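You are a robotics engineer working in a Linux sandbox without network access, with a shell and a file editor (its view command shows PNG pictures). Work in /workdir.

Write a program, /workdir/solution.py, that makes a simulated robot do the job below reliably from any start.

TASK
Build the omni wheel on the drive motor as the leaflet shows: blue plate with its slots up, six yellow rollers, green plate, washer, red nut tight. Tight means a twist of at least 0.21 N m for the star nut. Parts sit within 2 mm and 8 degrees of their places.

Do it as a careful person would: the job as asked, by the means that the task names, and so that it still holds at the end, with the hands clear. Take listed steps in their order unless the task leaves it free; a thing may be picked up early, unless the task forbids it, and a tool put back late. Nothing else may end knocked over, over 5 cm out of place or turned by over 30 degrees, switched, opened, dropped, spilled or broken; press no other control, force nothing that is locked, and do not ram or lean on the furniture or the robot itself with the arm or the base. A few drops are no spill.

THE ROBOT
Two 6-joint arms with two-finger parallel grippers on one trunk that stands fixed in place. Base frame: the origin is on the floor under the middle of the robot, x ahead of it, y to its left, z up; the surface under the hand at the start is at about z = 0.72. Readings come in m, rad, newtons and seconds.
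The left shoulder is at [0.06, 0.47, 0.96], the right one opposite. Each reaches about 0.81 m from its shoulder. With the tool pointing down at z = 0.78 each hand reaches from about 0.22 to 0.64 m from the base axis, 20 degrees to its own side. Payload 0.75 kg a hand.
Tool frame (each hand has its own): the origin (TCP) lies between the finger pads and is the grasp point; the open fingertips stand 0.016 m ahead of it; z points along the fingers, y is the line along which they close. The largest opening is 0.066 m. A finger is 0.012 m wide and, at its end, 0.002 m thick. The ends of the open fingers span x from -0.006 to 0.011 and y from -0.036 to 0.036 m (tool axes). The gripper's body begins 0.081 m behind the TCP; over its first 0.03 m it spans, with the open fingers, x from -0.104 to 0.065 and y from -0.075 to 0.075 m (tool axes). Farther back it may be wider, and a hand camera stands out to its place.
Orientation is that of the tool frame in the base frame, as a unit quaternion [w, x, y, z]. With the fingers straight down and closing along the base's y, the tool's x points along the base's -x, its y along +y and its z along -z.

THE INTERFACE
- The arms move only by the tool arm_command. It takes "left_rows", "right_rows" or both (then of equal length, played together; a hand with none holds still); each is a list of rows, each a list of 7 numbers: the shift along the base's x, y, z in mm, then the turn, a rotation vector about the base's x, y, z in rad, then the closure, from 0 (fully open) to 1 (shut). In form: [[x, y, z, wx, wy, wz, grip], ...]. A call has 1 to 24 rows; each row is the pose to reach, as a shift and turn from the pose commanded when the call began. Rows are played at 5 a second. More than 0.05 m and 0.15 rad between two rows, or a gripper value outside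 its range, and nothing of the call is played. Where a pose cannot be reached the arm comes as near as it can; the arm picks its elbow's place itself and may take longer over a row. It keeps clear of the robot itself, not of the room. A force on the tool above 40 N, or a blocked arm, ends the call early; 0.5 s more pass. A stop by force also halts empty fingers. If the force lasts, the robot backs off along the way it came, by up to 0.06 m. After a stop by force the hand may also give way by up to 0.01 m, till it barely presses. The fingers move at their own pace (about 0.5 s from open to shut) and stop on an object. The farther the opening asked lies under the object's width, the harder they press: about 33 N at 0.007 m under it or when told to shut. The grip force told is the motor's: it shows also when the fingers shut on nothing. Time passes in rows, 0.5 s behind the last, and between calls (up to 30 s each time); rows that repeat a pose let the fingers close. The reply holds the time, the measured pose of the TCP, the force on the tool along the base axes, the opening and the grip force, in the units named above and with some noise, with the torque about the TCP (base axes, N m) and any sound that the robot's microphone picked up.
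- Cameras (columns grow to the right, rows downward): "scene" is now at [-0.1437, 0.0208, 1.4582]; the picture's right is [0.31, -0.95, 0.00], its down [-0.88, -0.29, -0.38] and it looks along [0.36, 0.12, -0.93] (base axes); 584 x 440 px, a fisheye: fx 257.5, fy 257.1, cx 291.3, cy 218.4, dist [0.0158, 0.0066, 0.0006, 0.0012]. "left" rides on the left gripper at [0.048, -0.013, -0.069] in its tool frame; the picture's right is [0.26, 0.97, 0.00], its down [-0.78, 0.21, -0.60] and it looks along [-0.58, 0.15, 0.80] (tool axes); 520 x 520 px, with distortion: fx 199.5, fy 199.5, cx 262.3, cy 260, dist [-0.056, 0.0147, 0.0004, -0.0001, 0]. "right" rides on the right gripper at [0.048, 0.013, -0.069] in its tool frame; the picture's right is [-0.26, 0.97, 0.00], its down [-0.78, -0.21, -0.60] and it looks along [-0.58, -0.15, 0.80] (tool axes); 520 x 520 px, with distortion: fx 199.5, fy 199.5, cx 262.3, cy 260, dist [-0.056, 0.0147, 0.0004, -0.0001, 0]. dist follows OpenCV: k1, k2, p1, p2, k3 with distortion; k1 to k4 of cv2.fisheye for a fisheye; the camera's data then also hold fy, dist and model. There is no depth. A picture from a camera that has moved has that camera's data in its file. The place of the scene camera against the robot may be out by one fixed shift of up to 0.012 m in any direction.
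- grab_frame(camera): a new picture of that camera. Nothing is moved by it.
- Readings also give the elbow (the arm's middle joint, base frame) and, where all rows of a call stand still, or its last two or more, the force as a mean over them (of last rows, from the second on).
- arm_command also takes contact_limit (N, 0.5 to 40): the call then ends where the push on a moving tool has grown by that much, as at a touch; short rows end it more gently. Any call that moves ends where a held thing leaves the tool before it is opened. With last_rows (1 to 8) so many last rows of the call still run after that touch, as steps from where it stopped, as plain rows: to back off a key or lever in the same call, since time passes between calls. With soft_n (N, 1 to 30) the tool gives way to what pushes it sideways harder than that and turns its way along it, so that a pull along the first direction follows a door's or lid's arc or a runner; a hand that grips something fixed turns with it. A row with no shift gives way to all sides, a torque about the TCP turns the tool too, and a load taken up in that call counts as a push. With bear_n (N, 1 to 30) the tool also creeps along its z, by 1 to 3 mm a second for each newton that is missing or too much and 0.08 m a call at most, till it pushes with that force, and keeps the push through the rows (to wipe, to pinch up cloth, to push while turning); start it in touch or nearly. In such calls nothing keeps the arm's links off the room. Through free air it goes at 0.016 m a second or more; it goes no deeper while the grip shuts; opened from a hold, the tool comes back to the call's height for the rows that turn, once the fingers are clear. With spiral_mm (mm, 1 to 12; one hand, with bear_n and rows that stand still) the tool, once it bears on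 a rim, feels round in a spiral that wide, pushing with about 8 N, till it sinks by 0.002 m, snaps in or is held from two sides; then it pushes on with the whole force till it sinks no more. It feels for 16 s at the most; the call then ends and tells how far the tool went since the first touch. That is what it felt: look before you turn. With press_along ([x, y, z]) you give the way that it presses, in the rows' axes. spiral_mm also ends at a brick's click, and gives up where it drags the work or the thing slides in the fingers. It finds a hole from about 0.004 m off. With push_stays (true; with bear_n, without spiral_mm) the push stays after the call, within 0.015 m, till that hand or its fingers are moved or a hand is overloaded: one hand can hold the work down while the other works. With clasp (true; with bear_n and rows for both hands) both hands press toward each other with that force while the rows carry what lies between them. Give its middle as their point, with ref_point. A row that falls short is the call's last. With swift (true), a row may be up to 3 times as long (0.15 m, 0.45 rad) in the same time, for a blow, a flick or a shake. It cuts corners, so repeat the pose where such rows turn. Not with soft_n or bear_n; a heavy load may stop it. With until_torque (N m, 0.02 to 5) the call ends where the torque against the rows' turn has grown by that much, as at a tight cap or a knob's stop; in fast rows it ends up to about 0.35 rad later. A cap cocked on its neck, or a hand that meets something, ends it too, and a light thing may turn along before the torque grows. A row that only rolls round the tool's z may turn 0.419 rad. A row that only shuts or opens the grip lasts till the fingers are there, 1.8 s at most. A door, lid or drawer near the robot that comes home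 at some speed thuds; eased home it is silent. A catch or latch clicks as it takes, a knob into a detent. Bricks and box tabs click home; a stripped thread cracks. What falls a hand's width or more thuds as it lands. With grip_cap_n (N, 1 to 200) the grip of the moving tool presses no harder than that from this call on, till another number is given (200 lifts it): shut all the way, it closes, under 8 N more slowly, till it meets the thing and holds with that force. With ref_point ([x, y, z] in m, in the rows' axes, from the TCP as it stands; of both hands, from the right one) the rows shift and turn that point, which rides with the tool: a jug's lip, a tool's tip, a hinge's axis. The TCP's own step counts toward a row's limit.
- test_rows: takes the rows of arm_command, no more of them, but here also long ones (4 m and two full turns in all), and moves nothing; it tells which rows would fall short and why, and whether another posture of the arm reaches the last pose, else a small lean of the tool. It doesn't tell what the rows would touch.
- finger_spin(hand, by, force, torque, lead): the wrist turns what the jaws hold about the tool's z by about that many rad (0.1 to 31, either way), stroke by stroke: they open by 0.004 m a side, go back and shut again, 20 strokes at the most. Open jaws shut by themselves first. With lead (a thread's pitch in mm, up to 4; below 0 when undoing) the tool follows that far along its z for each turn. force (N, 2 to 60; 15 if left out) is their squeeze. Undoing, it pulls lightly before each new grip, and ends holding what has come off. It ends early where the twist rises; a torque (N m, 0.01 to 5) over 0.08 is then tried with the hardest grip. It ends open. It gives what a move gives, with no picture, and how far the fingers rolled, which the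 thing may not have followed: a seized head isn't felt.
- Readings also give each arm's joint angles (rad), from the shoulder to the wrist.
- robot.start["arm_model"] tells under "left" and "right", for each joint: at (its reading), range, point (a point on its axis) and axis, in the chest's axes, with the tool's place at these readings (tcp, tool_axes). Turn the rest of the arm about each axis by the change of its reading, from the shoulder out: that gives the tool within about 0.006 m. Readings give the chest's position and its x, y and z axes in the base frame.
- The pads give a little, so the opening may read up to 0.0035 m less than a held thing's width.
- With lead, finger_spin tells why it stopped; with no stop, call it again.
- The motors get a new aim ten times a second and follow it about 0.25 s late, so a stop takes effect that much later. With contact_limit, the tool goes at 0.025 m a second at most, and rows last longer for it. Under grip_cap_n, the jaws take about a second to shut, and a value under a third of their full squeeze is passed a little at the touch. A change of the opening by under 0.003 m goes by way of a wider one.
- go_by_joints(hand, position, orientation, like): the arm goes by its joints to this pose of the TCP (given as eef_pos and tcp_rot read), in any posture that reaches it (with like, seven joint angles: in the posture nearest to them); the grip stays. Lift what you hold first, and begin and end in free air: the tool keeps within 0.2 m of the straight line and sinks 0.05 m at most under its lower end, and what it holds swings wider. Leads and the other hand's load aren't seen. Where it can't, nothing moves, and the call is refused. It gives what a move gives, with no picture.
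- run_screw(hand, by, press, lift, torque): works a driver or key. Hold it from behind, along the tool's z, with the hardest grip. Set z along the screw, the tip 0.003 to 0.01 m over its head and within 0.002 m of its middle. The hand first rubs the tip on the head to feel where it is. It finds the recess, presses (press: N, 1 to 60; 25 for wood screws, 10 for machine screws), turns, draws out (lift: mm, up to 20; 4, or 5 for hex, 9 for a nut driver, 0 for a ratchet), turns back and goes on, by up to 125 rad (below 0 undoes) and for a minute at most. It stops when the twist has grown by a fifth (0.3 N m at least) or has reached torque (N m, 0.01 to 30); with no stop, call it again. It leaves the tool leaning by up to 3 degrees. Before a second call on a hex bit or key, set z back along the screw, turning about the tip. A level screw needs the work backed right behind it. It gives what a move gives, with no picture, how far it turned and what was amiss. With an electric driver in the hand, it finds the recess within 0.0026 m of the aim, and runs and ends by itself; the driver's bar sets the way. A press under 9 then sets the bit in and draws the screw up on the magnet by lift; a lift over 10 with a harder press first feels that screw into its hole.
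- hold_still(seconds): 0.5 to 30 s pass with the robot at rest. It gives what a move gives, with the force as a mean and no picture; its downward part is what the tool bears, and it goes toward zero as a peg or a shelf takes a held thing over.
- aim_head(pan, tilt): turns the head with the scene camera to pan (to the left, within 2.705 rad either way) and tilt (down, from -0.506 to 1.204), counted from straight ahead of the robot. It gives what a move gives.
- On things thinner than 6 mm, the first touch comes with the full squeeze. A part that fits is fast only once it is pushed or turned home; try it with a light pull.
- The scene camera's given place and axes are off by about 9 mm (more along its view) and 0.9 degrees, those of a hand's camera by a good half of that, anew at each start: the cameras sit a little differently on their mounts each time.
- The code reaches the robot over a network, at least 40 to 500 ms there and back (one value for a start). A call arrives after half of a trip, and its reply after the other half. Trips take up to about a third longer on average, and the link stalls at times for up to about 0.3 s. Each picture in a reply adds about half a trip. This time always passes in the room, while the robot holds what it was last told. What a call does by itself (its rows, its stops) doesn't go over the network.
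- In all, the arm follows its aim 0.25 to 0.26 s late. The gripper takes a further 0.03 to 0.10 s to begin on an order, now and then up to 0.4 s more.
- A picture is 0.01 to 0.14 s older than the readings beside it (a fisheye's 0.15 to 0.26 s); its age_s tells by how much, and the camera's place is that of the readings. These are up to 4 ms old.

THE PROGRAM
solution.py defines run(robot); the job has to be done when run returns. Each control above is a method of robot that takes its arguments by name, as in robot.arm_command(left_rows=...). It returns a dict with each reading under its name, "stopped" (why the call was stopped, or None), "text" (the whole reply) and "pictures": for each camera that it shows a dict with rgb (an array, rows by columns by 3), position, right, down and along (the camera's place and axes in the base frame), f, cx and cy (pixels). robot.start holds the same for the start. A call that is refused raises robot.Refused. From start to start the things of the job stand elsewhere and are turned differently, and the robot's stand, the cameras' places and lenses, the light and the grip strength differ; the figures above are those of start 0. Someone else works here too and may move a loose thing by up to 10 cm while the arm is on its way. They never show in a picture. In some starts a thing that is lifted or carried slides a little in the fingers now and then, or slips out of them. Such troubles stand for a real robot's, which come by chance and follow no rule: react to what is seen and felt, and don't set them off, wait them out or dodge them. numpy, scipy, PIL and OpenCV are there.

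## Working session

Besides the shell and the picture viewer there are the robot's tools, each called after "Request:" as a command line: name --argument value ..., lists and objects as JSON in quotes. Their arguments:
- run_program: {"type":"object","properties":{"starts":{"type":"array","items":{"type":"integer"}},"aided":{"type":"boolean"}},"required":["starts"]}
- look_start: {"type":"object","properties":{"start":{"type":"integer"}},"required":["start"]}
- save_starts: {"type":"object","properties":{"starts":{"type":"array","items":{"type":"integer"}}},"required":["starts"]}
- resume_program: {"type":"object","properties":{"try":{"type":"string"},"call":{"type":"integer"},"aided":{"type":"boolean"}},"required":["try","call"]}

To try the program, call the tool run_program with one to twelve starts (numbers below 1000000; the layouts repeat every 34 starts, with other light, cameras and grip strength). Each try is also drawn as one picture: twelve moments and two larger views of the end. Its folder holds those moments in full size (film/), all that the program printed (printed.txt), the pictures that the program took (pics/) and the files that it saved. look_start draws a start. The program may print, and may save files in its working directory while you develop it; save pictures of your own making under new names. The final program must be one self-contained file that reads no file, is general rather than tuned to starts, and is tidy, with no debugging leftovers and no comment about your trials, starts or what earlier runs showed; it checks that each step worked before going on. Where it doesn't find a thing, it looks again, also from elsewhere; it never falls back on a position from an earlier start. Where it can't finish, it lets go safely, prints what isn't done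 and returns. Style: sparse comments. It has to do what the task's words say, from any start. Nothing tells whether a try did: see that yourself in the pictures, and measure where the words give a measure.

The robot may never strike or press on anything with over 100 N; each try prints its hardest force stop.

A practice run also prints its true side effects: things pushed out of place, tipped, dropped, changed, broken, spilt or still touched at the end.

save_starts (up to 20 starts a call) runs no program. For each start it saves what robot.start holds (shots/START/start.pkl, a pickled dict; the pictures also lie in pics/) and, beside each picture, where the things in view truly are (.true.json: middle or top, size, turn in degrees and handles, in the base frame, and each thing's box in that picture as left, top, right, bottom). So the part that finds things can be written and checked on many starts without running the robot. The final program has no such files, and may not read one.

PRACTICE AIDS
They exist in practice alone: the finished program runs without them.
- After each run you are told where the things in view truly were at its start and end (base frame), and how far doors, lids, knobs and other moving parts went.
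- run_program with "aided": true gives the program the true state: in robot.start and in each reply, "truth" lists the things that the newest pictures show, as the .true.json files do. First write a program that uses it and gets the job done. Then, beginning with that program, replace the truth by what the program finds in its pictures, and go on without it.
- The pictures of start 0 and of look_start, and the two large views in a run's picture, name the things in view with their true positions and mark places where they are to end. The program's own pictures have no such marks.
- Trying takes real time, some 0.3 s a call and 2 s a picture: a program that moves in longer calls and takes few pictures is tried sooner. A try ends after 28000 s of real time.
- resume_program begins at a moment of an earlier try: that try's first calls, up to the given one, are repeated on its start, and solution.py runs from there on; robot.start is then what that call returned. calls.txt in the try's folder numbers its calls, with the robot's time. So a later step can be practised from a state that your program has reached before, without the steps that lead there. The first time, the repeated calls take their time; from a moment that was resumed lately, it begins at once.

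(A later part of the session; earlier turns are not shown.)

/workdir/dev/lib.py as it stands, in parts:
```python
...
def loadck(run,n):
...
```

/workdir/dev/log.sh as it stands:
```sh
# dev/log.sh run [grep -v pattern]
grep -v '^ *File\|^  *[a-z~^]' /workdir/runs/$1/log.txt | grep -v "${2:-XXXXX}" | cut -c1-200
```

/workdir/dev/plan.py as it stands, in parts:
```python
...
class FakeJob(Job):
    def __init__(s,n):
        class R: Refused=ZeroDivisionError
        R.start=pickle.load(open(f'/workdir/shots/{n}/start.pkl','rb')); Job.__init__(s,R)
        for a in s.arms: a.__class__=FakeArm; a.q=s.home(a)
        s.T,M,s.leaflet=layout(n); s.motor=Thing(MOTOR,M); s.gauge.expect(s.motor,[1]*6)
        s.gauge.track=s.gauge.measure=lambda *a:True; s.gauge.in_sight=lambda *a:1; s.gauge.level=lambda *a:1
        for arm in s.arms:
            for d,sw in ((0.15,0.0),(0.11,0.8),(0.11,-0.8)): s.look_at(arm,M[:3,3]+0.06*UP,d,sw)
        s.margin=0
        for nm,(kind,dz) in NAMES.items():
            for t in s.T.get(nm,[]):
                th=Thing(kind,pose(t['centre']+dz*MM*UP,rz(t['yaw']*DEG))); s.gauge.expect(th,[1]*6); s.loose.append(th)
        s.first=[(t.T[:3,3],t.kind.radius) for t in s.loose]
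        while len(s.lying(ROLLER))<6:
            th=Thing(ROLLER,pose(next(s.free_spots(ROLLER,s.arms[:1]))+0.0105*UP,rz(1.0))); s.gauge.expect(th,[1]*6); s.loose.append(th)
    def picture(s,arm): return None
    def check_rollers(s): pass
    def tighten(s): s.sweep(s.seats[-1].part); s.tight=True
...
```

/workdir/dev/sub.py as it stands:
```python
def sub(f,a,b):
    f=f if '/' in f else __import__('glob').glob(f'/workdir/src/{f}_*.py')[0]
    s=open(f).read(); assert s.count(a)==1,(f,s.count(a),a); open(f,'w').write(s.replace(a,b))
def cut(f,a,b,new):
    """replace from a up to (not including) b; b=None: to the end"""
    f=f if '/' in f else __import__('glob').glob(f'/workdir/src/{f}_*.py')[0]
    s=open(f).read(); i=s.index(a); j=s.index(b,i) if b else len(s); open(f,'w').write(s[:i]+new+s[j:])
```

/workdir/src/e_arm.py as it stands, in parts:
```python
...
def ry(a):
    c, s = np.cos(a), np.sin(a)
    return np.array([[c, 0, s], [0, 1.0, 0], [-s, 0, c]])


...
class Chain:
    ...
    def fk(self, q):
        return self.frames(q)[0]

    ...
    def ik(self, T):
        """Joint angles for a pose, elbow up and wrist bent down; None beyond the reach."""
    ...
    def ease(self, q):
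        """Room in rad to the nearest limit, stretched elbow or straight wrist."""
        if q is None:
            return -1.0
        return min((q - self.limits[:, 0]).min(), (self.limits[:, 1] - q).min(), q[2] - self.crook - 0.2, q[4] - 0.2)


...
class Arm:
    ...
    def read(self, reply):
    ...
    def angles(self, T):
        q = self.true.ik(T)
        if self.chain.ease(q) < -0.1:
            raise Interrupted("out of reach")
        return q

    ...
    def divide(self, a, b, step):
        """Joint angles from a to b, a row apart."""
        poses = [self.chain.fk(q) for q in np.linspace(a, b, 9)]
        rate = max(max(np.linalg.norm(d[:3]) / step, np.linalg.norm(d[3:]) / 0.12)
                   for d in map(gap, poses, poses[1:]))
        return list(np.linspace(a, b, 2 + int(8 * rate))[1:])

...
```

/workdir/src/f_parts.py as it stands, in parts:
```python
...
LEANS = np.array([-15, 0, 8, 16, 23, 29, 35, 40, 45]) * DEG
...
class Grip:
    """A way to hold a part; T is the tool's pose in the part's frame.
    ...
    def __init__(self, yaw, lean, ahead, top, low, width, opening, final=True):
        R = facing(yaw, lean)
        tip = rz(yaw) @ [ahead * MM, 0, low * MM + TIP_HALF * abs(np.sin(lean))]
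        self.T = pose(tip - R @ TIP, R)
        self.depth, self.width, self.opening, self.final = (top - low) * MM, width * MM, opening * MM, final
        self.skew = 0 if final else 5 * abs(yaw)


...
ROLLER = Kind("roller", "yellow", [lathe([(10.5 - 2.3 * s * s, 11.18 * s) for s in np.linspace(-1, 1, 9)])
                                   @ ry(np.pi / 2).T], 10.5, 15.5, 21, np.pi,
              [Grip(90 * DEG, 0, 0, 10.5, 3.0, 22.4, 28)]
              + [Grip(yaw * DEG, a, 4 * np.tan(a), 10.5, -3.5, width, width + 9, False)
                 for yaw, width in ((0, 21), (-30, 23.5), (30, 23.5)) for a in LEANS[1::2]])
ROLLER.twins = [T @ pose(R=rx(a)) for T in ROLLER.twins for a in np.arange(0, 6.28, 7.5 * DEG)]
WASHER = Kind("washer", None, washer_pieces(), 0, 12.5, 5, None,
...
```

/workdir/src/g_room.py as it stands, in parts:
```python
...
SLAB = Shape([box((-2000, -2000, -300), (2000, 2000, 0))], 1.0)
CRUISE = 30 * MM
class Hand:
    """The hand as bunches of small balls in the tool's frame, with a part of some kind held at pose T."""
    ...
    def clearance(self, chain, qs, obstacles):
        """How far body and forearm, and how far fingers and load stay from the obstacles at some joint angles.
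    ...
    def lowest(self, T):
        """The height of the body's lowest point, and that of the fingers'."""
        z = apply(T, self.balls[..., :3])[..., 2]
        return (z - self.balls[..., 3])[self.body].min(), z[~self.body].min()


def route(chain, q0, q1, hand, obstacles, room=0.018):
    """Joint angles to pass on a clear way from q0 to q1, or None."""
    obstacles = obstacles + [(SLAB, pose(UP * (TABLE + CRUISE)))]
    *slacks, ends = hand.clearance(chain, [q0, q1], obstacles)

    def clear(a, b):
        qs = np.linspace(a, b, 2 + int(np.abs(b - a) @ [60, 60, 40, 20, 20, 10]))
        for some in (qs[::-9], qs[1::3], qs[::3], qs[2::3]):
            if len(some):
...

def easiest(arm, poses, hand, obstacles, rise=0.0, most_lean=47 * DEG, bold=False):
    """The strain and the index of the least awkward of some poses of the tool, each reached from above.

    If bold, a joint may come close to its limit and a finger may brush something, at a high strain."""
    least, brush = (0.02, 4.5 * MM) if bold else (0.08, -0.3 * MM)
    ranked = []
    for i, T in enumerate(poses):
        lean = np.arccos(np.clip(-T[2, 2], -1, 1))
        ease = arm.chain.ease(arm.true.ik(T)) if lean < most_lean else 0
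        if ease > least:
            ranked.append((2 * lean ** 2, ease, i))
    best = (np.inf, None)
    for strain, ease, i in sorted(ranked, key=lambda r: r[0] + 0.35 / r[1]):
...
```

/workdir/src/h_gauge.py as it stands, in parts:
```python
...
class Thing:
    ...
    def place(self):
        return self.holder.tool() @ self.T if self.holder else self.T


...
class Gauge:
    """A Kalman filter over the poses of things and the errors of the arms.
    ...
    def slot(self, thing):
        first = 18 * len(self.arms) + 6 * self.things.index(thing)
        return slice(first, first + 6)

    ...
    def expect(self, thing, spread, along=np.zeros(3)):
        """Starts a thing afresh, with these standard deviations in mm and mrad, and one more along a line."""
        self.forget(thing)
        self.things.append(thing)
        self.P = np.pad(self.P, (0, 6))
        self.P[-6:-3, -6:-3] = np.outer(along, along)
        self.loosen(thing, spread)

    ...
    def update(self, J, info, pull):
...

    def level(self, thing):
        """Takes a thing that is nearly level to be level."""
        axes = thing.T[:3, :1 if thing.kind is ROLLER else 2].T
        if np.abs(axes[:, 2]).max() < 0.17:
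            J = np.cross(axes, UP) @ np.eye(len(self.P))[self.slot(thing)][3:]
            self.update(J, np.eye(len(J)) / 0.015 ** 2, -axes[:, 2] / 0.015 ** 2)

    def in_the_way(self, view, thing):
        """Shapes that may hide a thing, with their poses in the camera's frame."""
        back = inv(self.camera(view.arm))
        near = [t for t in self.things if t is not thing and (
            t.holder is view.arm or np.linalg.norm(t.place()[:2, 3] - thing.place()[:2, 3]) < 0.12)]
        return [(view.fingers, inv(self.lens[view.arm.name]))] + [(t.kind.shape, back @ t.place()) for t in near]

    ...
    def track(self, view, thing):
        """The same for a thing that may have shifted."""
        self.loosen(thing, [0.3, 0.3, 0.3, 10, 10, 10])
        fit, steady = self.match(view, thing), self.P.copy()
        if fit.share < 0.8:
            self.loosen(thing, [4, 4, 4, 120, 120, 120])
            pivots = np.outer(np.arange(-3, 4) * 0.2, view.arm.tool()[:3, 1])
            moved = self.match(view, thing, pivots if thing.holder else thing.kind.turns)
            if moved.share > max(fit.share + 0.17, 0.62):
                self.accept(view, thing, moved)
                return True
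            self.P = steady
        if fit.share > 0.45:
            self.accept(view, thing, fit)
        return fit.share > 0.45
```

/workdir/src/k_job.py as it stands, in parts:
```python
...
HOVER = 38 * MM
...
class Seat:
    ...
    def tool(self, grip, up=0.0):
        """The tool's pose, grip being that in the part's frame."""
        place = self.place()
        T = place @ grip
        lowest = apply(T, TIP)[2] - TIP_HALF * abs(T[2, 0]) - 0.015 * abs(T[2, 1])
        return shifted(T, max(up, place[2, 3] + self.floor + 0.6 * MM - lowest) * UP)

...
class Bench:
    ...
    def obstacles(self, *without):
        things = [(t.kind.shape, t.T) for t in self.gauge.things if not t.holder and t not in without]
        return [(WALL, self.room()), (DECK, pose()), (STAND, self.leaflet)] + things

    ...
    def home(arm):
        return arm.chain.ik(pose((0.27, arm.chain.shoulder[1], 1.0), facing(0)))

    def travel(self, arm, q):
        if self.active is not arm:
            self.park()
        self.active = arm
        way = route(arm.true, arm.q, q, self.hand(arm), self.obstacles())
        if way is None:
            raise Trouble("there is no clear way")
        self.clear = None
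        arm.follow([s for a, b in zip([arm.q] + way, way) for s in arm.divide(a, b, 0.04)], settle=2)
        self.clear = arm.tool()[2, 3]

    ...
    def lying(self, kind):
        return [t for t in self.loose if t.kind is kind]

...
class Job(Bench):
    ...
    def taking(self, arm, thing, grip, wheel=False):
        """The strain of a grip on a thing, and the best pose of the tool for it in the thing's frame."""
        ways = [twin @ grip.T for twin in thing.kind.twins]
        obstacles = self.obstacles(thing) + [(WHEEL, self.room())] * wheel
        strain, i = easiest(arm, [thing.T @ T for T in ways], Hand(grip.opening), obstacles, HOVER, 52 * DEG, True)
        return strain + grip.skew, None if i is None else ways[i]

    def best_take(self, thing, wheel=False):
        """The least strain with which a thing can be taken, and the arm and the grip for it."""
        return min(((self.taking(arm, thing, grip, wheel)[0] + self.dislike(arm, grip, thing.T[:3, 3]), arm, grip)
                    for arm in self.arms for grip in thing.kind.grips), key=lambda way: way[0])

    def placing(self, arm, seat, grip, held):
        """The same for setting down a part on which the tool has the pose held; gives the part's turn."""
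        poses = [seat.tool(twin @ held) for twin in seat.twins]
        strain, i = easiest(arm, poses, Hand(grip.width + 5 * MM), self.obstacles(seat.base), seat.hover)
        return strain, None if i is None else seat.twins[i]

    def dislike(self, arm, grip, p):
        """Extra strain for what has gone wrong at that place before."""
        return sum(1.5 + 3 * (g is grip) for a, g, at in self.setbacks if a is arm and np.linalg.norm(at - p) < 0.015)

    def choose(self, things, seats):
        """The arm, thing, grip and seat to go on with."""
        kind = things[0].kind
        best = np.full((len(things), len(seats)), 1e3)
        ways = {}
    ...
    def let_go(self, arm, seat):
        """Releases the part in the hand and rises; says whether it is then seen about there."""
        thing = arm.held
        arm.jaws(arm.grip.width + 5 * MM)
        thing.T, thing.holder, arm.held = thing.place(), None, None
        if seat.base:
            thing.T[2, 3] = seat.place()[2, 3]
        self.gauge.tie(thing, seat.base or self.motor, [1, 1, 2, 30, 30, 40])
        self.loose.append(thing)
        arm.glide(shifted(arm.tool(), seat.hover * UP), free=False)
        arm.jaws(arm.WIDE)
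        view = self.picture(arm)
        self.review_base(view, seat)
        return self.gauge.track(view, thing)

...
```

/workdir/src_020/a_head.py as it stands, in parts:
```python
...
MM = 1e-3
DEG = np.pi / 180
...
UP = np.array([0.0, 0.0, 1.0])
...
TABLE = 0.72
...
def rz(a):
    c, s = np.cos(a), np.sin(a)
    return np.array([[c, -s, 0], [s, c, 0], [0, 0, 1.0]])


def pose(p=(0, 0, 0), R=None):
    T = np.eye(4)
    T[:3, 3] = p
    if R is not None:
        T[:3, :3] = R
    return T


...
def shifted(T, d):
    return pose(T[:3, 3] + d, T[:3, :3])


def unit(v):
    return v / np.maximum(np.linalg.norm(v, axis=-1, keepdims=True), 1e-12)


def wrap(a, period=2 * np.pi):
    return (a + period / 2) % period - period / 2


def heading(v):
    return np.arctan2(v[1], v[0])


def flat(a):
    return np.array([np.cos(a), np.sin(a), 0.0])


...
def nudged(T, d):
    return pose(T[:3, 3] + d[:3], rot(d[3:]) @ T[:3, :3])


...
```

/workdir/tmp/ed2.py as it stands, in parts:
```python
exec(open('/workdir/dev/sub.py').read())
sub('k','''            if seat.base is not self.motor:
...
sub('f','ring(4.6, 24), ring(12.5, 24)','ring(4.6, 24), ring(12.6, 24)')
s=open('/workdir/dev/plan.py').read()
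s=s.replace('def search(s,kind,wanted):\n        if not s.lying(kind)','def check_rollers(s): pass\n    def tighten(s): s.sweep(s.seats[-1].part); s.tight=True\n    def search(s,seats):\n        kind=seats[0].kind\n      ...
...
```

```bash
cd /workdir && cat > dev/why.py <<'E'
"""why.py RUN call kind x y : best ways to take a thing at a checkpoint"""
exec(open('/workdir/dev/lib.py').read())
def mmdeg(d): return 0
def ck(run,n):
    ns=sorted(int(f.split('ck')[-1][:-4]) for f in glob.glob(f'/workdir/runs/{run}/ck*.pkl')); n=max(k for k in ns if k<=n)
    return loadck(run,n)[0]
def why(job,t,top=5,grips=None):
    rows=[]; obs=job.obstacles(t); names=['wall','deck','stand']+[x.kind.name for x in job.gauge.things if not x.holder and x is not t]
    for a in job.arms:
        for gi,g in enumerate(grips or t.kind.grips):
            hand=Hand(g.opening)
            for w in t.kind.twins:
                T=t.T@w@g.T; lean=np.arccos(np.clip(-T[2,2],-1,1))
                if lean>1.0: continue
                q=a.true.ik(T); e=a.chain.ease(q)
                if e<-0.05: continue
                q2=a.true.ik(shifted(T,HOVER*UP)); e2=a.chain.ease(q2)
                if e2<-0.05: continue
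                body,tips=hand.lowest(T)
                if tips<TABLE-0.002: continue
                cl=[(c.min(),nm,part) for nm,o in zip(names,obs) for c,part in zip(hand.clearance(a.true,[q,q2],[o])[:2],('body','finger'))]
                cl.sort(); c=cl[0][0]
                rows.append((min(c*15,e,e2),f"{a.name[0]}{gi} lean {lean/DEG:.0f} ease {e:.2f}/{e2:.2f} "+' '.join(f'{p}-{n} {c*1e3:.1f}' for c,n,p in cl[:2])+f" tips {(tips-TABLE)*1e3:.1f} q {q.round(2)}"))
    for r in sorted(rows,reverse=True)[:top]: print('      ',r[1])
if sys.argv[0].endswith('why.py'):
    job=ck(sys.argv[1],int(sys.argv[2])); p=np.array([float(x) for x in sys.argv[3:5]])
    t=min(job.loose,key=lambda t:np.linalg.norm(t.T[:2,3]-p)); print(t.kind.name,t.T[:3,3],heading(t.T[:3,0])/DEG,'motor',job.motor.T[:3,3],[s.kind.name[0] for s in job.seats if s.part]); why(job,t)
E
for s in 9 26; do sh dev/log.sh 021_start$s "fit#\|follow\|slide\|checkpoint" | grep -E "roller@\[5[345]" | grep "spotted\|shadow\|plan"| cut -c1-170 | head -8; done; python3 dev/why.py 021_start9 292 .544 .16;  python3 dev/why.py 021_start9 30 .544 .16; python3 dev/why.py 021_start26 215 .548 .18; python3 dev/why.py 021_start26 30 .548 .18;  python3 dev/why.py 021_start16 31 .6 -.104
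```

```text
  23   106 spotted roller@[544.1, 164.9, 720.1] yaw 58.5 tilt 0.3 | err [0.1, 4.9, -9.9] yaw 2.5 tilt 0
  25   111 shadow roller@[545.7, 164.6, 718.2] yaw 58.5 tilt 0.4 | err [1.7, 4.6, -11.8] yaw 2.5 tilt 0 inf inf
 310   596 spotted roller@[539.0, 165.7, 728.1] yaw 57.0 tilt 0.0 | err [-5.0, 5.7, -1.9] yaw 1.0 tilt 0
 313   606 spotted roller@[545.5, 165.4, 721.4] yaw 66.7 tilt 0.1 | err [1.5, 5.4, -8.6] yaw 10.7 tilt 0
 321   624 spotted roller@[532.8, 169.2, 734.9] yaw -9.3 tilt 0.0 | err [-11.2, 9.2, 4.9] yaw -65.3 tilt 0
 321   624 plan left roller@[532.8, 169.2, 734.9] yaw -9.3 tilt 0.0 | err [-11.2, 9.2, 4.9] yaw -65.3 tilt 0 0 0
 329   647 spotted roller@[540.4, 165.4, 732.5] yaw 56.3 tilt 0.1 | err [-3.6, 5.4, 2.5] yaw 0.3 tilt 0
  23    92 spotted roller@[541.6, 187.6, 722.1] yaw 47.9 tilt 0.1 | err [-6.4, 7.6, -7.9] yaw -3.1 tilt 0
  25    97 shadow roller@[542.0, 187.5, 722.3] yaw 47.9 tilt 0.2 | err [-6.0, 7.5, -7.7] yaw -3.1 tilt 0 inf inf
 207   397 spotted roller@[541.2, 188.6, 724.7] yaw 48.1 tilt 0.1 | err [-6.8, 8.6, -5.3] yaw -2.9 tilt 0
 210   403 spotted roller@[539.8, 189.1, 727.2] yaw 47.4 tilt 0.1 | err [-8.2, 9.1, -2.8] yaw -3.6 tilt 0
 213   409 spotted roller@[541.4, 189.5, 725.4] yaw 47.6 tilt 0.1 | err [-6.6, 9.5, -4.6] yaw -3.4 tilt 0
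 213   409 plan left roller@[541.4, 189.5, 725.4] yaw 47.6 tilt 0.1 | err [-6.6, 9.5, -4.6] yaw -3.4 tilt 0 2 0
 215   418 plan left roller@[541.4, 189.5, 725.4] yaw 47.6 tilt 0.1 | err [-6.6, 9.5, -4.6] yaw -3.4 tilt 0 2 0
 216   423 plan left roller@[541.4, 189.5, 725.4] yaw 47.6 tilt 0.1 | err [-6.6, 9.5, -4.6] yaw -3.4 tilt 0 2 0
roller [0.5466 0.1637 0.7189] 58.345178190859464 motor [0.4442 0.1693 0.7182] ['b', 'r', 'r', 'r', 'r', 'r']
       l0 lean 1 ease 0.10/0.17 body-wall -10.9 body-blue plate -3.9 tips 1.7 q [-0.56  1.12  0.79 -0.04  1.19 -0.03]
       l0 lean 8 ease 0.23/0.30 body-roller -12.3 body-stand -9.7 tips 1.1 q [-0.56  0.99  1.06 -0.03  0.91 -0.03]
       l0 lean 16 ease 0.32/0.39 body-roller -19.3 body-stand -17.5 tips 0.4 q [-0.56  0.9   1.26 -0.03  0.67 -0.03]
       l0 lean 23 ease 0.24/0.31 body-stand -24.8 body-roller -16.0 tips -0.4 q [-0.56  0.85  1.42 -0.02  0.44 -0.04]
       l0 lean 23 ease -0.05/-0.05 body-stand -28.2 body-roller -13.8 tips -0.4 q [-0.56  0.83  1.46 -0.02  0.41  3.1 ]
roller [0.5457 0.1646 0.7182] 58.48361067404991 motor [0.4437 0.1705 0.7178] []
       l0 lean 1 ease 0.12/0.18 body-wall -10.3 body-stand -2.8 tips 1.0 q [-0.55  1.11  0.81 -0.04  1.17 -0.02]
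       l0 lean 8 ease 0.24/0.31 body-stand -10.7 body-wall 2.7 tips 0.4 q [-0.56  0.98  1.07 -0.03  0.91 -0.03]
       l0 lean 16 ease 0.32/0.40 body-stand -18.4 body-motor 5.2 tips -0.3 q [-0.56  0.9   1.27 -0.03  0.66 -0.03]
       l0 lean 23 ease 0.23/0.30 body-stand -25.7 body-motor 2.7 tips -1.0 q [-0.56  0.84  1.43 -0.02  0.43 -0.04]
       l0 lean 23 ease -0.04/-0.05 body-stand -29.0 finger-stand 3.3 tips -1.0 q [-0.56  0.83  1.47 -0.01  0.4   3.1 ]
roller [0.5414 0.1895 0.7254] 47.59137017564798 motor [0.4429 0.1734 0.7186] ['b', 'r', 'r', 'r', 'r', 'r']
       l2 lean 18 ease 0.06/0.13 body-blue plate 1.0 body-roller 2.8 tips -0.3 q [-0.61  1.16  0.73  0.24  1.36 -1.54]
       l1 lean 0 ease 0.17/0.24 body-wall -4.1 body-stand -1.1 tips 1.8 q [-0.52  1.05  0.92 -0.06  1.16  1.76]
       l9 lean 0 ease 0.16/0.23 body-wall -5.7 body-roller -1.6 tips 1.8 q [-0.52  1.06  0.91 -0.06  1.17  1.24]
       l3 lean 30 ease 0.06/0.14 body-roller -6.1 body-blue plate -6.0 tips -0.3 q [-0.69  1.16  0.78  0.46  1.34 -1.68]
       l2 lean 16 ease 0.20/0.27 body-blue plate -7.9 body-roller -4.3 tips 1.9 q [-0.61  1.03  1.    0.25  1.1  -1.61]
roller [0.542  0.1875 0.7223] 47.87213583276706 motor [0.4433 0.1728 0.7176] []
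       l2 lean 16 ease 0.20/0.27 body-stand -2.7 body-motor 15.8 tips -1.2 q [-0.6   1.02  1.01  0.25  1.09 -1.62]
       l1 lean 0 ease 0.18/0.25 body-wall -4.0 body-stand 0.7 tips -1.2 q [-0.51  1.04  0.94 -0.07  1.14  1.76]
       l3 lean 29 ease 0.18/0.25 body-motor -5.5 finger-motor 11.2 tips -1.2 q [-0.68  1.04  1.02  0.5   1.11 -1.83]
       l9 lean 0 ease 0.17/0.24 body-wall -5.6 body-stand 0.4 tips -1.2 q [-0.51  1.05  0.93 -0.07  1.15  1.23]
       l6 lean 16 ease 0.29/0.37 body-stand -7.2 body-motor -5.6 tips -1.2 q [-0.58  0.93  1.2   0.23  0.84 -1.11]
roller [ 0.5988 -0.1044  0.7267] -75.59544775016884 motor [ 0.4936 -0.1348  0.7187] []
       r3 lean 33 ease 0.07/0.15 body-motor 4.3 body-stand 10.0 tips -1.3 q [ 0.49  1.15  0.83  0.51  0.82 -1.75]
       r10 lean 21 ease 0.06/0.13 body-stand 8.2 body-motor 14.6 tips -2.0 q [ 0.58  1.16  0.75  0.11  0.87 -1.93]
       r8 lean 37 ease 0.04/0.12 body-motor 8.5 body-wall 9.3 tips 1.6 q [ 0.46  1.18  0.8   0.62  0.85 -1.2 ]
       r4 lean 43 ease 0.02/0.11 body-green plate 9.2 body-wall 15.5 tips -1.3 q [ 0.43  1.2   0.81  0.77  0.89 -1.97]
       r7 lean 30 ease 0.07/0.15 body-motor -1.2 body-stand 0.4 tips 2.9 q [ 0.52  1.15  0.81  0.4   0.81 -1.07]
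```

```bash
cd /workdir && cat > tmp/s.py <<'E'
sys_argv=None
exec(open('/workdir/dev/why.py').read())
for run,n,p in (('021_start16',31,(.6,-.104)),('021_start26',215,(.548,.18))):
    job=ck(run,n); t=min(job.loose,key=lambda t:np.linalg.norm(t.T[:2,3]-p))
    s,arm,g=job.best_take(t); way=job.taking(arm,t,g)[1]; A=shifted(t.T@way,HOVER*UP); hand=Hand(g.opening); obs=job.obstacles(); names=['wall','deck','stand']+[x.kind.name for x in job.gauge.things if not x.holder]
    print(run,s,arm.name,ROLLER.grips.index(g),'z axis',A[:3,2],'x',A[:3,0])
    toward=unit((arm.true.shoulder-A[:3,3])*[1,1,0])
    for nm,d in (('0',0*UP),('up25',.025*UP),('up70',.07*UP),('back',.05*toward+.025*UP),('back',.05*toward+.07*UP),('-x',.05*flat(np.pi)+.025*UP),('-y',.05*flat(-1.9)+.025*UP),('-y',.11*flat(-1.9)+.025*UP),('axis',-.04*A[:3,2]),('axis',-.08*A[:3,2])):
        q=arm.true.ik(shifted(A,d))
        if q is None: print(nm,None); continue
        cl=sorted((round(c.min()*1e3,1),k,part) for k,o in zip(names,obs) for c,part in zip(hand.clearance(arm.true,[q],[o])[:2],('body','finger')))
        print('  ',nm,round(arm.chain.ease(q),2),cl[:3])
E
python3 tmp/s.py
```

```text
021_start16 44.74810118883104 right 8 z axis [ 0.091   0.5963 -0.7976] x [-0.2709 -0.7559 -0.596 ]
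   0 0.12 [(np.float64(9.3), 'wall', 'body'), (np.float64(18.5), 'motor', 'body'), (np.float64(20.9), 'stand', 'body')]
   up25 0.17 [(np.float64(3.1), 'wall', 'body'), (np.float64(20.9), 'stand', 'body'), (np.float64(29.9), 'motor', 'body')]
   up70 0.23 [(np.float64(-11.7), 'wall', 'body'), (np.float64(20.9), 'stand', 'body'), (np.float64(30.0), 'deck', 'body')]
   back 0.36 [(np.float64(14.5), 'motor', 'finger'), (np.float64(29.5), 'wall', 'body'), (np.float64(30.0), 'deck', 'body')]
   back 0.44 [(np.float64(26.3), 'motor', 'finger'), (np.float64(27.4), 'wall', 'body'), (np.float64(30.0), 'deck', 'body')]
   -x 0.35 [(np.float64(-1.2), 'motor', 'finger'), (np.float64(19.6), 'motor', 'body'), (np.float64(28.3), 'stand', 'body')]
   -y 0.31 [(np.float64(18.9), 'wall', 'body'), (np.float64(30.0), 'deck', 'body'), (np.float64(30.0), 'deck', 'finger')]
   -y 0.43 [(np.float64(25.9), 'wall', 'body'), (np.float64(30.0), 'deck', 'body'), (np.float64(30.0), 'deck', 'finger')]
   axis 0.24 [(np.float64(6.6), 'wall', 'body'), (np.float64(30.0), 'deck', 'body'), (np.float64(30.0), 'deck', 'finger')]
   axis 0.34 [(np.float64(-4.7), 'wall', 'body'), (np.float64(30.0), 'deck', 'body'), (np.float64(30.0), 'deck', 'finger')]
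021_start26 14.861439136719572 left 2 z axis [ 0.0893  0.2905 -0.9527] x [-0.676  -0.6848 -0.2722]
   0 0.13 [(np.float64(7.8), 'stand', 'body'), (np.float64(9.2), 'wall', 'body'), (np.float64(11.3), 'blue plate', 'finger')]
   up25 0.17 [(np.float64(7.1), 'wall', 'body'), (np.float64(7.8), 'stand', 'body'), (np.float64(19.5), 'blue plate', 'finger')]
   up70 0.22 [(np.float64(-8.3), 'wall', 'body'), (np.float64(7.8), 'stand', 'body'), (np.float64(30.0), 'blue plate', 'body')]
   back 0.39 [(np.float64(-19.0), 'stand', 'body'), (np.float64(3.5), 'motor', 'body'), (np.float64(6.9), 'blue plate', 'finger')]
   back 0.46 [(np.float64(-0.8), 'stand', 'body'), (np.float64(1.6), 'wall', 'body'), (np.float64(16.1), 'stand', 'finger')]
   -x 0.36 [(np.float64(-10.2), 'roller', 'finger'), (np.float64(1.4), 'blue plate', 'finger'), (np.float64(5.6), 'motor', 'finger')]
   -y 0.03 [(np.float64(11.1), 'blue plate', 'finger'), (np.float64(21.9), 'wall', 'body'), (np.float64(30.0), 'blue plate', 'body')]
-y None
   axis 0.16 [(np.float64(8.9), 'wall', 'body'), (np.float64(19.3), 'stand', 'body'), (np.float64(20.9), 'blue plate', 'finger')]
   axis 0.13 [(np.float64(-14.5), 'wall', 'body'), (np.float64(30.0), 'blue plate', 'body'), (np.float64(30.0), 'blue plate', 'finger')]
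```

```bash
cd /workdir && cat > tmp/s.py <<'E'
exec(open('/workdir/dev/why.py').read())
for run,n,p in (('021_start16',31,(.6,-.104)),('021_start26',215,(.548,.18))):
    job=ck(run,n); t=min(job.loose,key=lambda t:np.linalg.norm(t.T[:2,3]-p))
    s,arm,g=job.best_take(t); way=job.taking(arm,t,g)[1]; A=shifted(t.T@way,HOVER*UP); hand=Hand(g.opening); obs=job.obstacles(); names=['wall','deck','stand']+[x.kind.name for x in job.gauge.things if not x.holder]
    act=job.active; print(run,'active',act.name,act.q,act.tool()[:3,3],'want',arm.name,arm.q,arm.angles(A))
    print(sorted((round(c.min()*1e3,1),k,part) for k,o in zip(names,obs) for c,part in zip(job.hand(act).clearance(act.true,[act.q],[o])[:2],('body','finger')))[:3])
    t0=time.time(); print('park',route(act.true,act.q,job.home(act),job.hand(act),obs) is not None,time.time()-t0)
    print('home->',route(arm.true,job.home(arm),arm.angles(A),hand,obs) is not None,time.time()-t0)
    print('direct',route(arm.true,arm.q,arm.angles(A),hand,obs) is not None,time.time()-t0)
E
python3 tmp/s.py
```

```text
021_start16 active right [ 0.6535  0.7316  1.2412 -0.0799  0.7631 -0.0101] [ 0.5394 -0.1249  0.8411] want right [ 0.6535  0.7316  1.2412 -0.0799  0.7631 -0.0101] [ 0.4645  1.1008  0.8303  0.5979  0.889  -1.1569]
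[(np.float64(18.5), 'motor', 'finger'), (np.float64(24.8), 'wall', 'body'), (np.float64(28.2), 'stand', 'body')]
park True 0.12525391578674316
home-> False 1.713503360748291
direct False 3.7027909755706787
021_start26 active left [-0.6506  0.4562  1.5867  0.2424  0.8122 -0.8463] [0.4808 0.1916 0.879 ] want left [-0.6506  0.4562  1.5867  0.2424  0.8122 -0.8463] [-0.6115  1.0903  0.7356  0.2318  1.4143 -1.521 ]
[(np.float64(28.9), 'wall', 'body'), (np.float64(30.0), 'blue plate', 'body'), (np.float64(30.0), 'blue plate', 'finger')]
park True 0.03826713562011719
home-> False 1.5054755210876465
direct False 3.98271107673645
```

```bash
cd /workdir && cat > tmp/ed.py <<'E'
exec(open('/workdir/dev/sub.py').read())
cut('g','def route(','def easiest(','''class Router:
    """Finds joint angles to pass on a clear way from q0 to q1."""

    ROOM = 0.018
    WEIGHTS = np.array([60, 60, 40, 20, 20, 10])

    def __init__(self, chain, q0, q1, hand, obstacles):
        self.chain, self.hand = chain, hand
        self.obstacles = obstacles + [(SLAB, pose(UP * (TABLE + CRUISE)))]
        wide, fine, self.ends = hand.clearance(chain, [q0, q1], self.obstacles)
        self.slack = np.minimum(np.minimum(wide, fine), self.ROOM) - 2 * MM
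        self.widening = 0.08
        # The ways found out of either end.
        self.trees = [[q0]], [[q1]]

    def length(self, a, b):
        return np.abs(b - a) @ self.WEIGHTS

    def clear(self, a, b):
        qs = np.linspace(a, b, 2 + int(self.length(a, b)))
        for some in (qs[::-9], qs[1::3], qs[::3], qs[2::3]):
            if len(some):
                wide, fine, middles = self.hand.clearance(self.chain, some, self.obstacles)
                # Close to either end the way may be as narrow as it is there.
                away = np.linalg.norm(middles[:, None] - self.ends, axis=-1).max(-1)
                if (np.minimum(wide, fine) < np.minimum((self.slack + self.widening * away).min(1), self.ROOM)).any():
                    return False
        return True

    def plain(self):
        """Tries going straight, then rising and drawing back at either end."""
        rises, costs, tried = (0.0, 0.025, 0.07, 0.14), ([0.0], [0.0]), set()
        for back in (None, 0.0, 0.05, 0.11, 0.2):
            for tree, cost in zip(self.trees, costs) if back is not None else ():
                T = self.chain.fk(tree[0][0])
                sides = [unit((self.chain.shoulder - T[:3, 3]) * [1, 1, 0]), flat(np.pi), flat(-1.9)] if back else [UP]
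                for d in (back * side + up * UP for up in rises[not back:] for side in sides):
                    q = self.chain.ik(shifted(T, d))
                    if self.chain.ease(q) > 0:
                        way = next((way for way in tree[:1] + tree[:0:-1][:4] if self.clear(way[-1], q)), None)
                        if way:
                            tree.append(way + [q])
                            cost.append(np.linalg.norm(d) + 0.05 * len(way))
            for _, i, j in sorted((a + b, i, j) for i, a in enumerate(costs[0]) for j, b in enumerate(costs[1])):
                a, b = self.trees[0][i], self.trees[1][j]
                if (i, j) not in tried and self.clear(a[-1], b[-1]):
                    return a + b[::-1]
                tried.add((i, j))
        return None

    def winding(self):
        """Grows the ways by random steps till two of them meet."""
        self.widening, dice = 0.03, np.random.default_rng(0)
        for _ in range(2500):
            tree, other = sorted(self.trees, key=lambda tree: len(tree) * dice.random())
            way, aim = tree[int(len(tree) * dice.random() ** 0.5)], other[dice.integers(len(other))][-1]
            q = self.chain.ik(nudged(self.chain.fk(way[-1] + 0.25 * dice.random() * (aim - way[-1])),
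                                     dice.normal(size=6) * np.repeat([0.012, 0.1], 3)))
            if self.chain.ease(q) > 0.02 and self.clear(way[-1], q):
                tree.append(way + [q])
                near = min(other, key=lambda way: self.length(way[-1], q))
                if self.clear(q, near[-1]):
                    return self.straightened(tree[-1] + near[::-1] if tree is self.trees[0] else near + tree[-1][::-1])
        return None

    def straightened(self, way):
        if len(way) < 3:
            return way
        reach = next((i for i in range(len(way) - 1, 1, -1) if self.clear(way[0], way[i])), 1)
        return way[:1] + self.straightened(way[reach:])


''')
sub('k','''        way = route(arm.true, arm.q, q, self.hand(arm), self.obstacles())
''','''        router = Router(arm.true, arm.q, q, self.hand(arm), self.obstacles())
        way = router.plain() or router.winding()
''')
sub('k','zip([arm.q] + way, way)','zip(way, way[1:])')
E
python3 tmp/ed.py; cat > tmp/s.py <<'E'
exec(open('/workdir/dev/why.py').read())
for run,n,p in (('021_start16',31,(.6,-.104)),('021_start26',215,(.548,.18))):
    job=ck(run,n); t=min(job.loose,key=lambda t:np.linalg.norm(t.T[:2,3]-p))
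    s,arm,g=job.best_take(t); way=job.taking(arm,t,g)[1]; A=shifted(t.T@way,HOVER*UP); hand=Hand(g.opening); obs=job.obstacles()
    for q in (job.home(arm),arm.q):
        t0=time.time(); r=Router(arm.true,q,arm.angles(A),hand,obs); w=r.plain(); t1=time.time(); w=w or r.winding(); print(run,[len(t) for t in r.trees],t1-t0,time.time()-t1)
        for x in w or []: print('    ',x.round(2),arm.true.fk(x)[:3,3].round(3),[round(c[0]*1e3,1) for c in hand.clearance(arm.true,[x],obs)[:2]])
E
python3 tmp/s.py
```

```text
021_start16 [49, 10] 1.3945791721343994 1.4247071743011475
     [ 0.   -0.48  2.23 -0.    1.39 -0.  ] [ 0.263 -0.464  1.001] [np.float64(30.0), np.float64(30.0)]
     [ 0.37  0.68  1.59  1.42  0.56 -1.8 ] [ 0.574 -0.169  0.854] [np.float64(26.2), np.float64(30.0)]
     [ 0.41  0.93  1.17  0.88  0.69 -1.51] [ 0.6   -0.137  0.801] [np.float64(24.1), np.float64(30.0)]
     [ 0.46  1.1   0.83  0.6   0.89 -1.16] [ 0.599 -0.108  0.779] [np.float64(9.3), np.float64(25.8)]
021_start16 [36, 5] 2.00632905960083 0.39705896377563477
     [ 0.65  0.73  1.24 -0.08  0.76 -0.01] [ 0.539 -0.125  0.841] [np.float64(24.8), np.float64(18.5)]
     [ 0.64  0.62  1.29  0.14  0.91 -0.21] [ 0.501 -0.123  0.883] [np.float64(30.0), np.float64(21.5)]
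     [ 0.42  0.73  1.38  0.97  0.75 -1.43] [ 0.554 -0.136  0.855] [np.float64(29.8), np.float64(25.7)]
     [ 0.47  0.97  1.08  0.81  0.8  -1.48] [ 0.573 -0.101  0.8  ] [np.float64(11.6), np.float64(15.3)]
     [ 0.46  1.1   0.83  0.6   0.89 -1.16] [ 0.599 -0.108  0.779] [np.float64(9.3), np.float64(25.8)]
021_start26 [186, 61] 1.3640542030334473 10.332281589508057
     [-0.   -0.48  2.23  0.    1.39  0.  ] [0.261 0.481 1.001] [np.float64(30.0), np.float64(30.0)]
     [-0.75  0.69  1.27  0.52  1.22 -1.75] [0.497 0.19  0.865] [np.float64(30.0), np.float64(30.0)]
     [-0.68  0.85  1.08  0.41  1.23 -1.75] [0.525 0.189 0.822] [np.float64(9.4), np.float64(13.9)]
     [-0.61  1.09  0.74  0.23  1.41 -1.52] [0.543 0.188 0.778] [np.float64(7.8), np.float64(11.3)]
021_start26 [56, 27] 2.0015037059783936 2.4977831840515137
     [-0.65  0.46  1.59  0.24  0.81 -0.85] [0.481 0.192 0.879] [np.float64(28.9), np.float64(30.0)]
     [-0.66  0.03  1.85  0.26  0.91 -0.93] [0.416 0.245 0.987] [np.float64(30.0), np.float64(30.0)]
     [-0.64  0.61  1.5  -0.18  0.57 -0.99] [0.494 0.12  0.834] [np.float64(18.1), np.float64(11.2)]
     [-0.72  0.92  0.93  0.35  1.24 -1.56] [0.531 0.143 0.825] [np.float64(9.4), np.float64(18.1)]
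     [-0.61  1.09  0.74  0.23  1.41 -1.52] [0.543 0.188 0.778] [np.float64(7.8), np.float64(11.3)]
```

```bash
cd /workdir && cat > tmp/ed.py <<'E'
exec(open('/workdir/dev/sub.py').read())
sub('k','''        way = router.plain() or router.winding()
''','''        way, pace = router.plain(), 0.04
        if way is None:
            way, pace = router.winding(), 0.01
''')
sub('k','arm.divide(a, b, 0.04)], settle=2)','arm.divide(a, b, pace)], settle=2)')
sub('e','np.linalg.norm(d[3:]) / 0.12)\n                   for d in map(gap','np.linalg.norm(d[3:]) / min(4 * step, 0.12))\n                   for d in map(gap')
cut('h','    def level(','    def in_the_way','''    def level(self, thing):
        """Takes a thing that is nearly level to be level, and one that seems sunk into the table to lie on it."""
        rows = np.eye(len(self.P))[self.slot(thing)]
        axes = thing.T[:3, :1 if thing.kind is ROLLER else 2].T
        if np.abs(axes[:, 2]).max() < 0.17:
            self.update(np.cross(axes, UP) @ rows[3:], np.eye(len(axes)) / 0.015 ** 2, -axes[:, 2] / 0.015 ** 2)
        sunk = TABLE - 1.5 * MM + thing.kind.rest - thing.T[2, 3]
        if sunk > 2 * MM:
            self.update(rows[2:3], np.eye(1) / (1.5 * MM) ** 2, np.array([sunk]) / (1.5 * MM) ** 2)

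''')
sub('h','''            pivots = np.outer(np.arange(-3, 4) * 0.2, view.arm.tool()[:3, 1])
''','''            pivots = np.outer(np.arange(-3, 4) * 0.2, view.arm.tool()[:3, 1])
            if thing.holder and not view.arm.grip.final:
                pivots = np.vstack([pivots, np.outer([-0.5, -0.25, 0.25, 0.5], UP)])
''')
sub('f','self.skew = 0 if final else 5 * abs(yaw)','self.skew = 0 if final else 5 * abs(wrap(yaw, np.pi / 2))')
sub('f','''              + [Grip(yaw * DEG, a, 4 * np.tan(a), 10.5, -3.5, width, width + 9, False)
                 for yaw, width in ((0, 21), (-30, 23.5), (30, 23.5)) for a in LEANS[1::2]])''','''              + [Grip(yaw * DEG, a, 4 * np.tan(a), 10.5, -3.5, width, width + 9, False)
                 for yaw, width in ((0, 21), (-15, 22), (15, 22), (-30, 23.5), (30, 23.5)) for a in LEANS[1::2]]
              + [Grip(yaw * DEG, 0, 0, 10.5, 3.0, 23.5, 32, False) for yaw in (68, 79, 101, 112)])''')
cut('k','    def placing(','    def dislike','''    def placing(self, arm, seat, grip, held):
        """The same for setting down a part on which the tool has the pose held; gives the part's turn.

        A roller may go in a little tilted, which lengthens the reach."""
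        hand, obstacles, best = Hand(grip.width + 5 * MM), self.obstacles(seat.base), (np.inf, None)
        for tilt in (0, 4, -4, 8, -8) if seat.base and seat.kind is ROLLER else (0,):
            if best[0] > abs(tilt) + 2:
                twins = [pose(R=ry(tilt * DEG)) @ twin for twin in seat.twins]
                strain, i = easiest(arm, [seat.tool(twin @ held) for twin in twins], hand, obstacles, seat.hover)
                if strain + abs(tilt) < best[0]:
                    best = (strain + abs(tilt), twins[i])
        return best

''')
sub('k','''            thing.T[2, 3] = seat.place()[2, 3]
''','''            thing.T = pose(np.r_[thing.T[:2, 3], seat.place()[2, 3]], rz(heading(thing.T[:3, 0])))
''')
sub('g','least, brush = (0.02, 4.5 * MM) if bold else (0.08, -0.3 * MM)','least, brush = (0.02, 4.5 * MM) if bold else (0.04, -0.3 * MM)')
sub('/workdir/dev/plan.py','def check_rollers(s): pass','def check_rollers(s,c): pass')
sub('/workdir/dev/plan.py','''    def __init__(s,n):
''','''    def __init__(s,n):
        seed,n=divmod(n,100)
''')
sub('/workdir/dev/plan.py','''        s.margin=0
''','''        s.margin=0; rng=np.random.default_rng(seed); off=rng.normal(size=3)*[.004,.004,.001]*(seed>0)
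        for a in s.arms: a.true.offset=rng.normal(size=6)*Gauge.ERRORS[:6]*(seed>0); a.true.shoulder=a.true.shoulder+off
''')
sub('/workdir/dev/plan.py',"s.gauge.track=s.gauge.measure=lambda *a:True;","s.gauge.track=s.gauge.measure=lambda *a,**k:True; s.look_behind=None;")
sub('/workdir/dev/plan.py',"rz(t['yaw']*DEG))); s.gauge.expect(th,[1]*6); s.loose.append(th)\n        s.first","rz((t['yaw']+rng.normal()*2*(seed>0))*DEG))); s.gauge.expect(th,[1]*6); s.loose.append(th)\n        s.first")
sub('/workdir/dev/plan.py',"        while len(s.lying(ROLLER))<6:","        s.head_picture=lambda:None\n        while len(s.lying(ROLLER))<6:")
E
python3 tmp/ed.py; (python3 dev/plan.py 1 9 16 19 21 23 > tmp/o1 2>&1 & python3 dev/plan.py 26 109 116 119 126 > tmp/o2 2>&1; wait; cat tmp/o1 tmp/o2 | cut -c1-330)
```

```text
1 [0.5   0.015] <r inf/inf> bR4 rR0 rL0 rL0 rL0 rR4 [6,3] rR0 [[61.0, 9.0, 13.0, -175], [111.0, -222.0, 0.0, -79]] !the roller is out of reach HOPELESS lost 37
9 [0.45  0.165] <r 3/21> rL1* [4,0] bL3 rL0 rL0 rL0 rL0 rL0 rL0 gR13 [4,0] gL6 wL6 nL1 S1.0 left 2 -110 132 68
16 [ 0.5   -0.135] <r 6/inf> rR3* [4,0] bR2 rR0 rR0 rR0 rR0 rL0 rL0 gR19 wR2 nR2 S1.3 right 2 -23 132 66
19 [ 0.55  -0.085] <r 6/inf> rR1* [4,0] bR0 rR0 rR0 rR0 rR0 rR0 rL0 gR17 wR0 nR5 S4.8 right 4 2 72 55
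21 [ 0.45  -0.035] <r 24/inf> <n 7/inf> nR13* [5,1] <r 24/inf> rR2* [4,0] bR3 rR0 rR0 rL0 rL0 rL0 rL0 gR14 wR2 nR0 S1.8 right 3 -24 132 48
23 [0.45  0.065] <r 8/inf> <r 18/inf> rL14* [4,0] <r 18/inf> rL17* [4,0] bR5 rL0 rL0 rL0 rL0 rL0 rL0 gR17 wR5 nL3 S1.4 left 2 -106 132 54
26 [0.45  0.165] <r 5/inf> rL6* [4,0] bL0 rL0 rL0 rL0 rL0 rL0 rL0 gL12 wL6 nL1 S1.0 left 2 -110 132 72
109 [0.45  0.165] <r 3/22> rL1* [4,0] bL3 rL0 rL0 rL0 rL0 rL0 rL0 gR13 [4,0] gL6 wL6 nL1 S1.0 left 2 -110 132 61
116 [ 0.5   -0.135] <r 5/inf> rR3* [4,0] bR2 rR0 rR0 rR0 rR0 rL0 rL0 gR19 wR2 nR2 S1.3 right 2 -23 132 86
119 [ 0.55  -0.085] <r 5/inf> rR1* [4,0] bR0 rR0 rR0 rR0 rR0 rR0 rL0 gR17 wR0 nR5 S4.7 right 4 2 72 44
126 [0.45  0.165] <r 5/inf> rL6* [4,0] bL0 rL0 rL0 rL0 rL0 rL0 rL0 gL12 wL6 nL1 S1.0 left 2 -110 132 65
```

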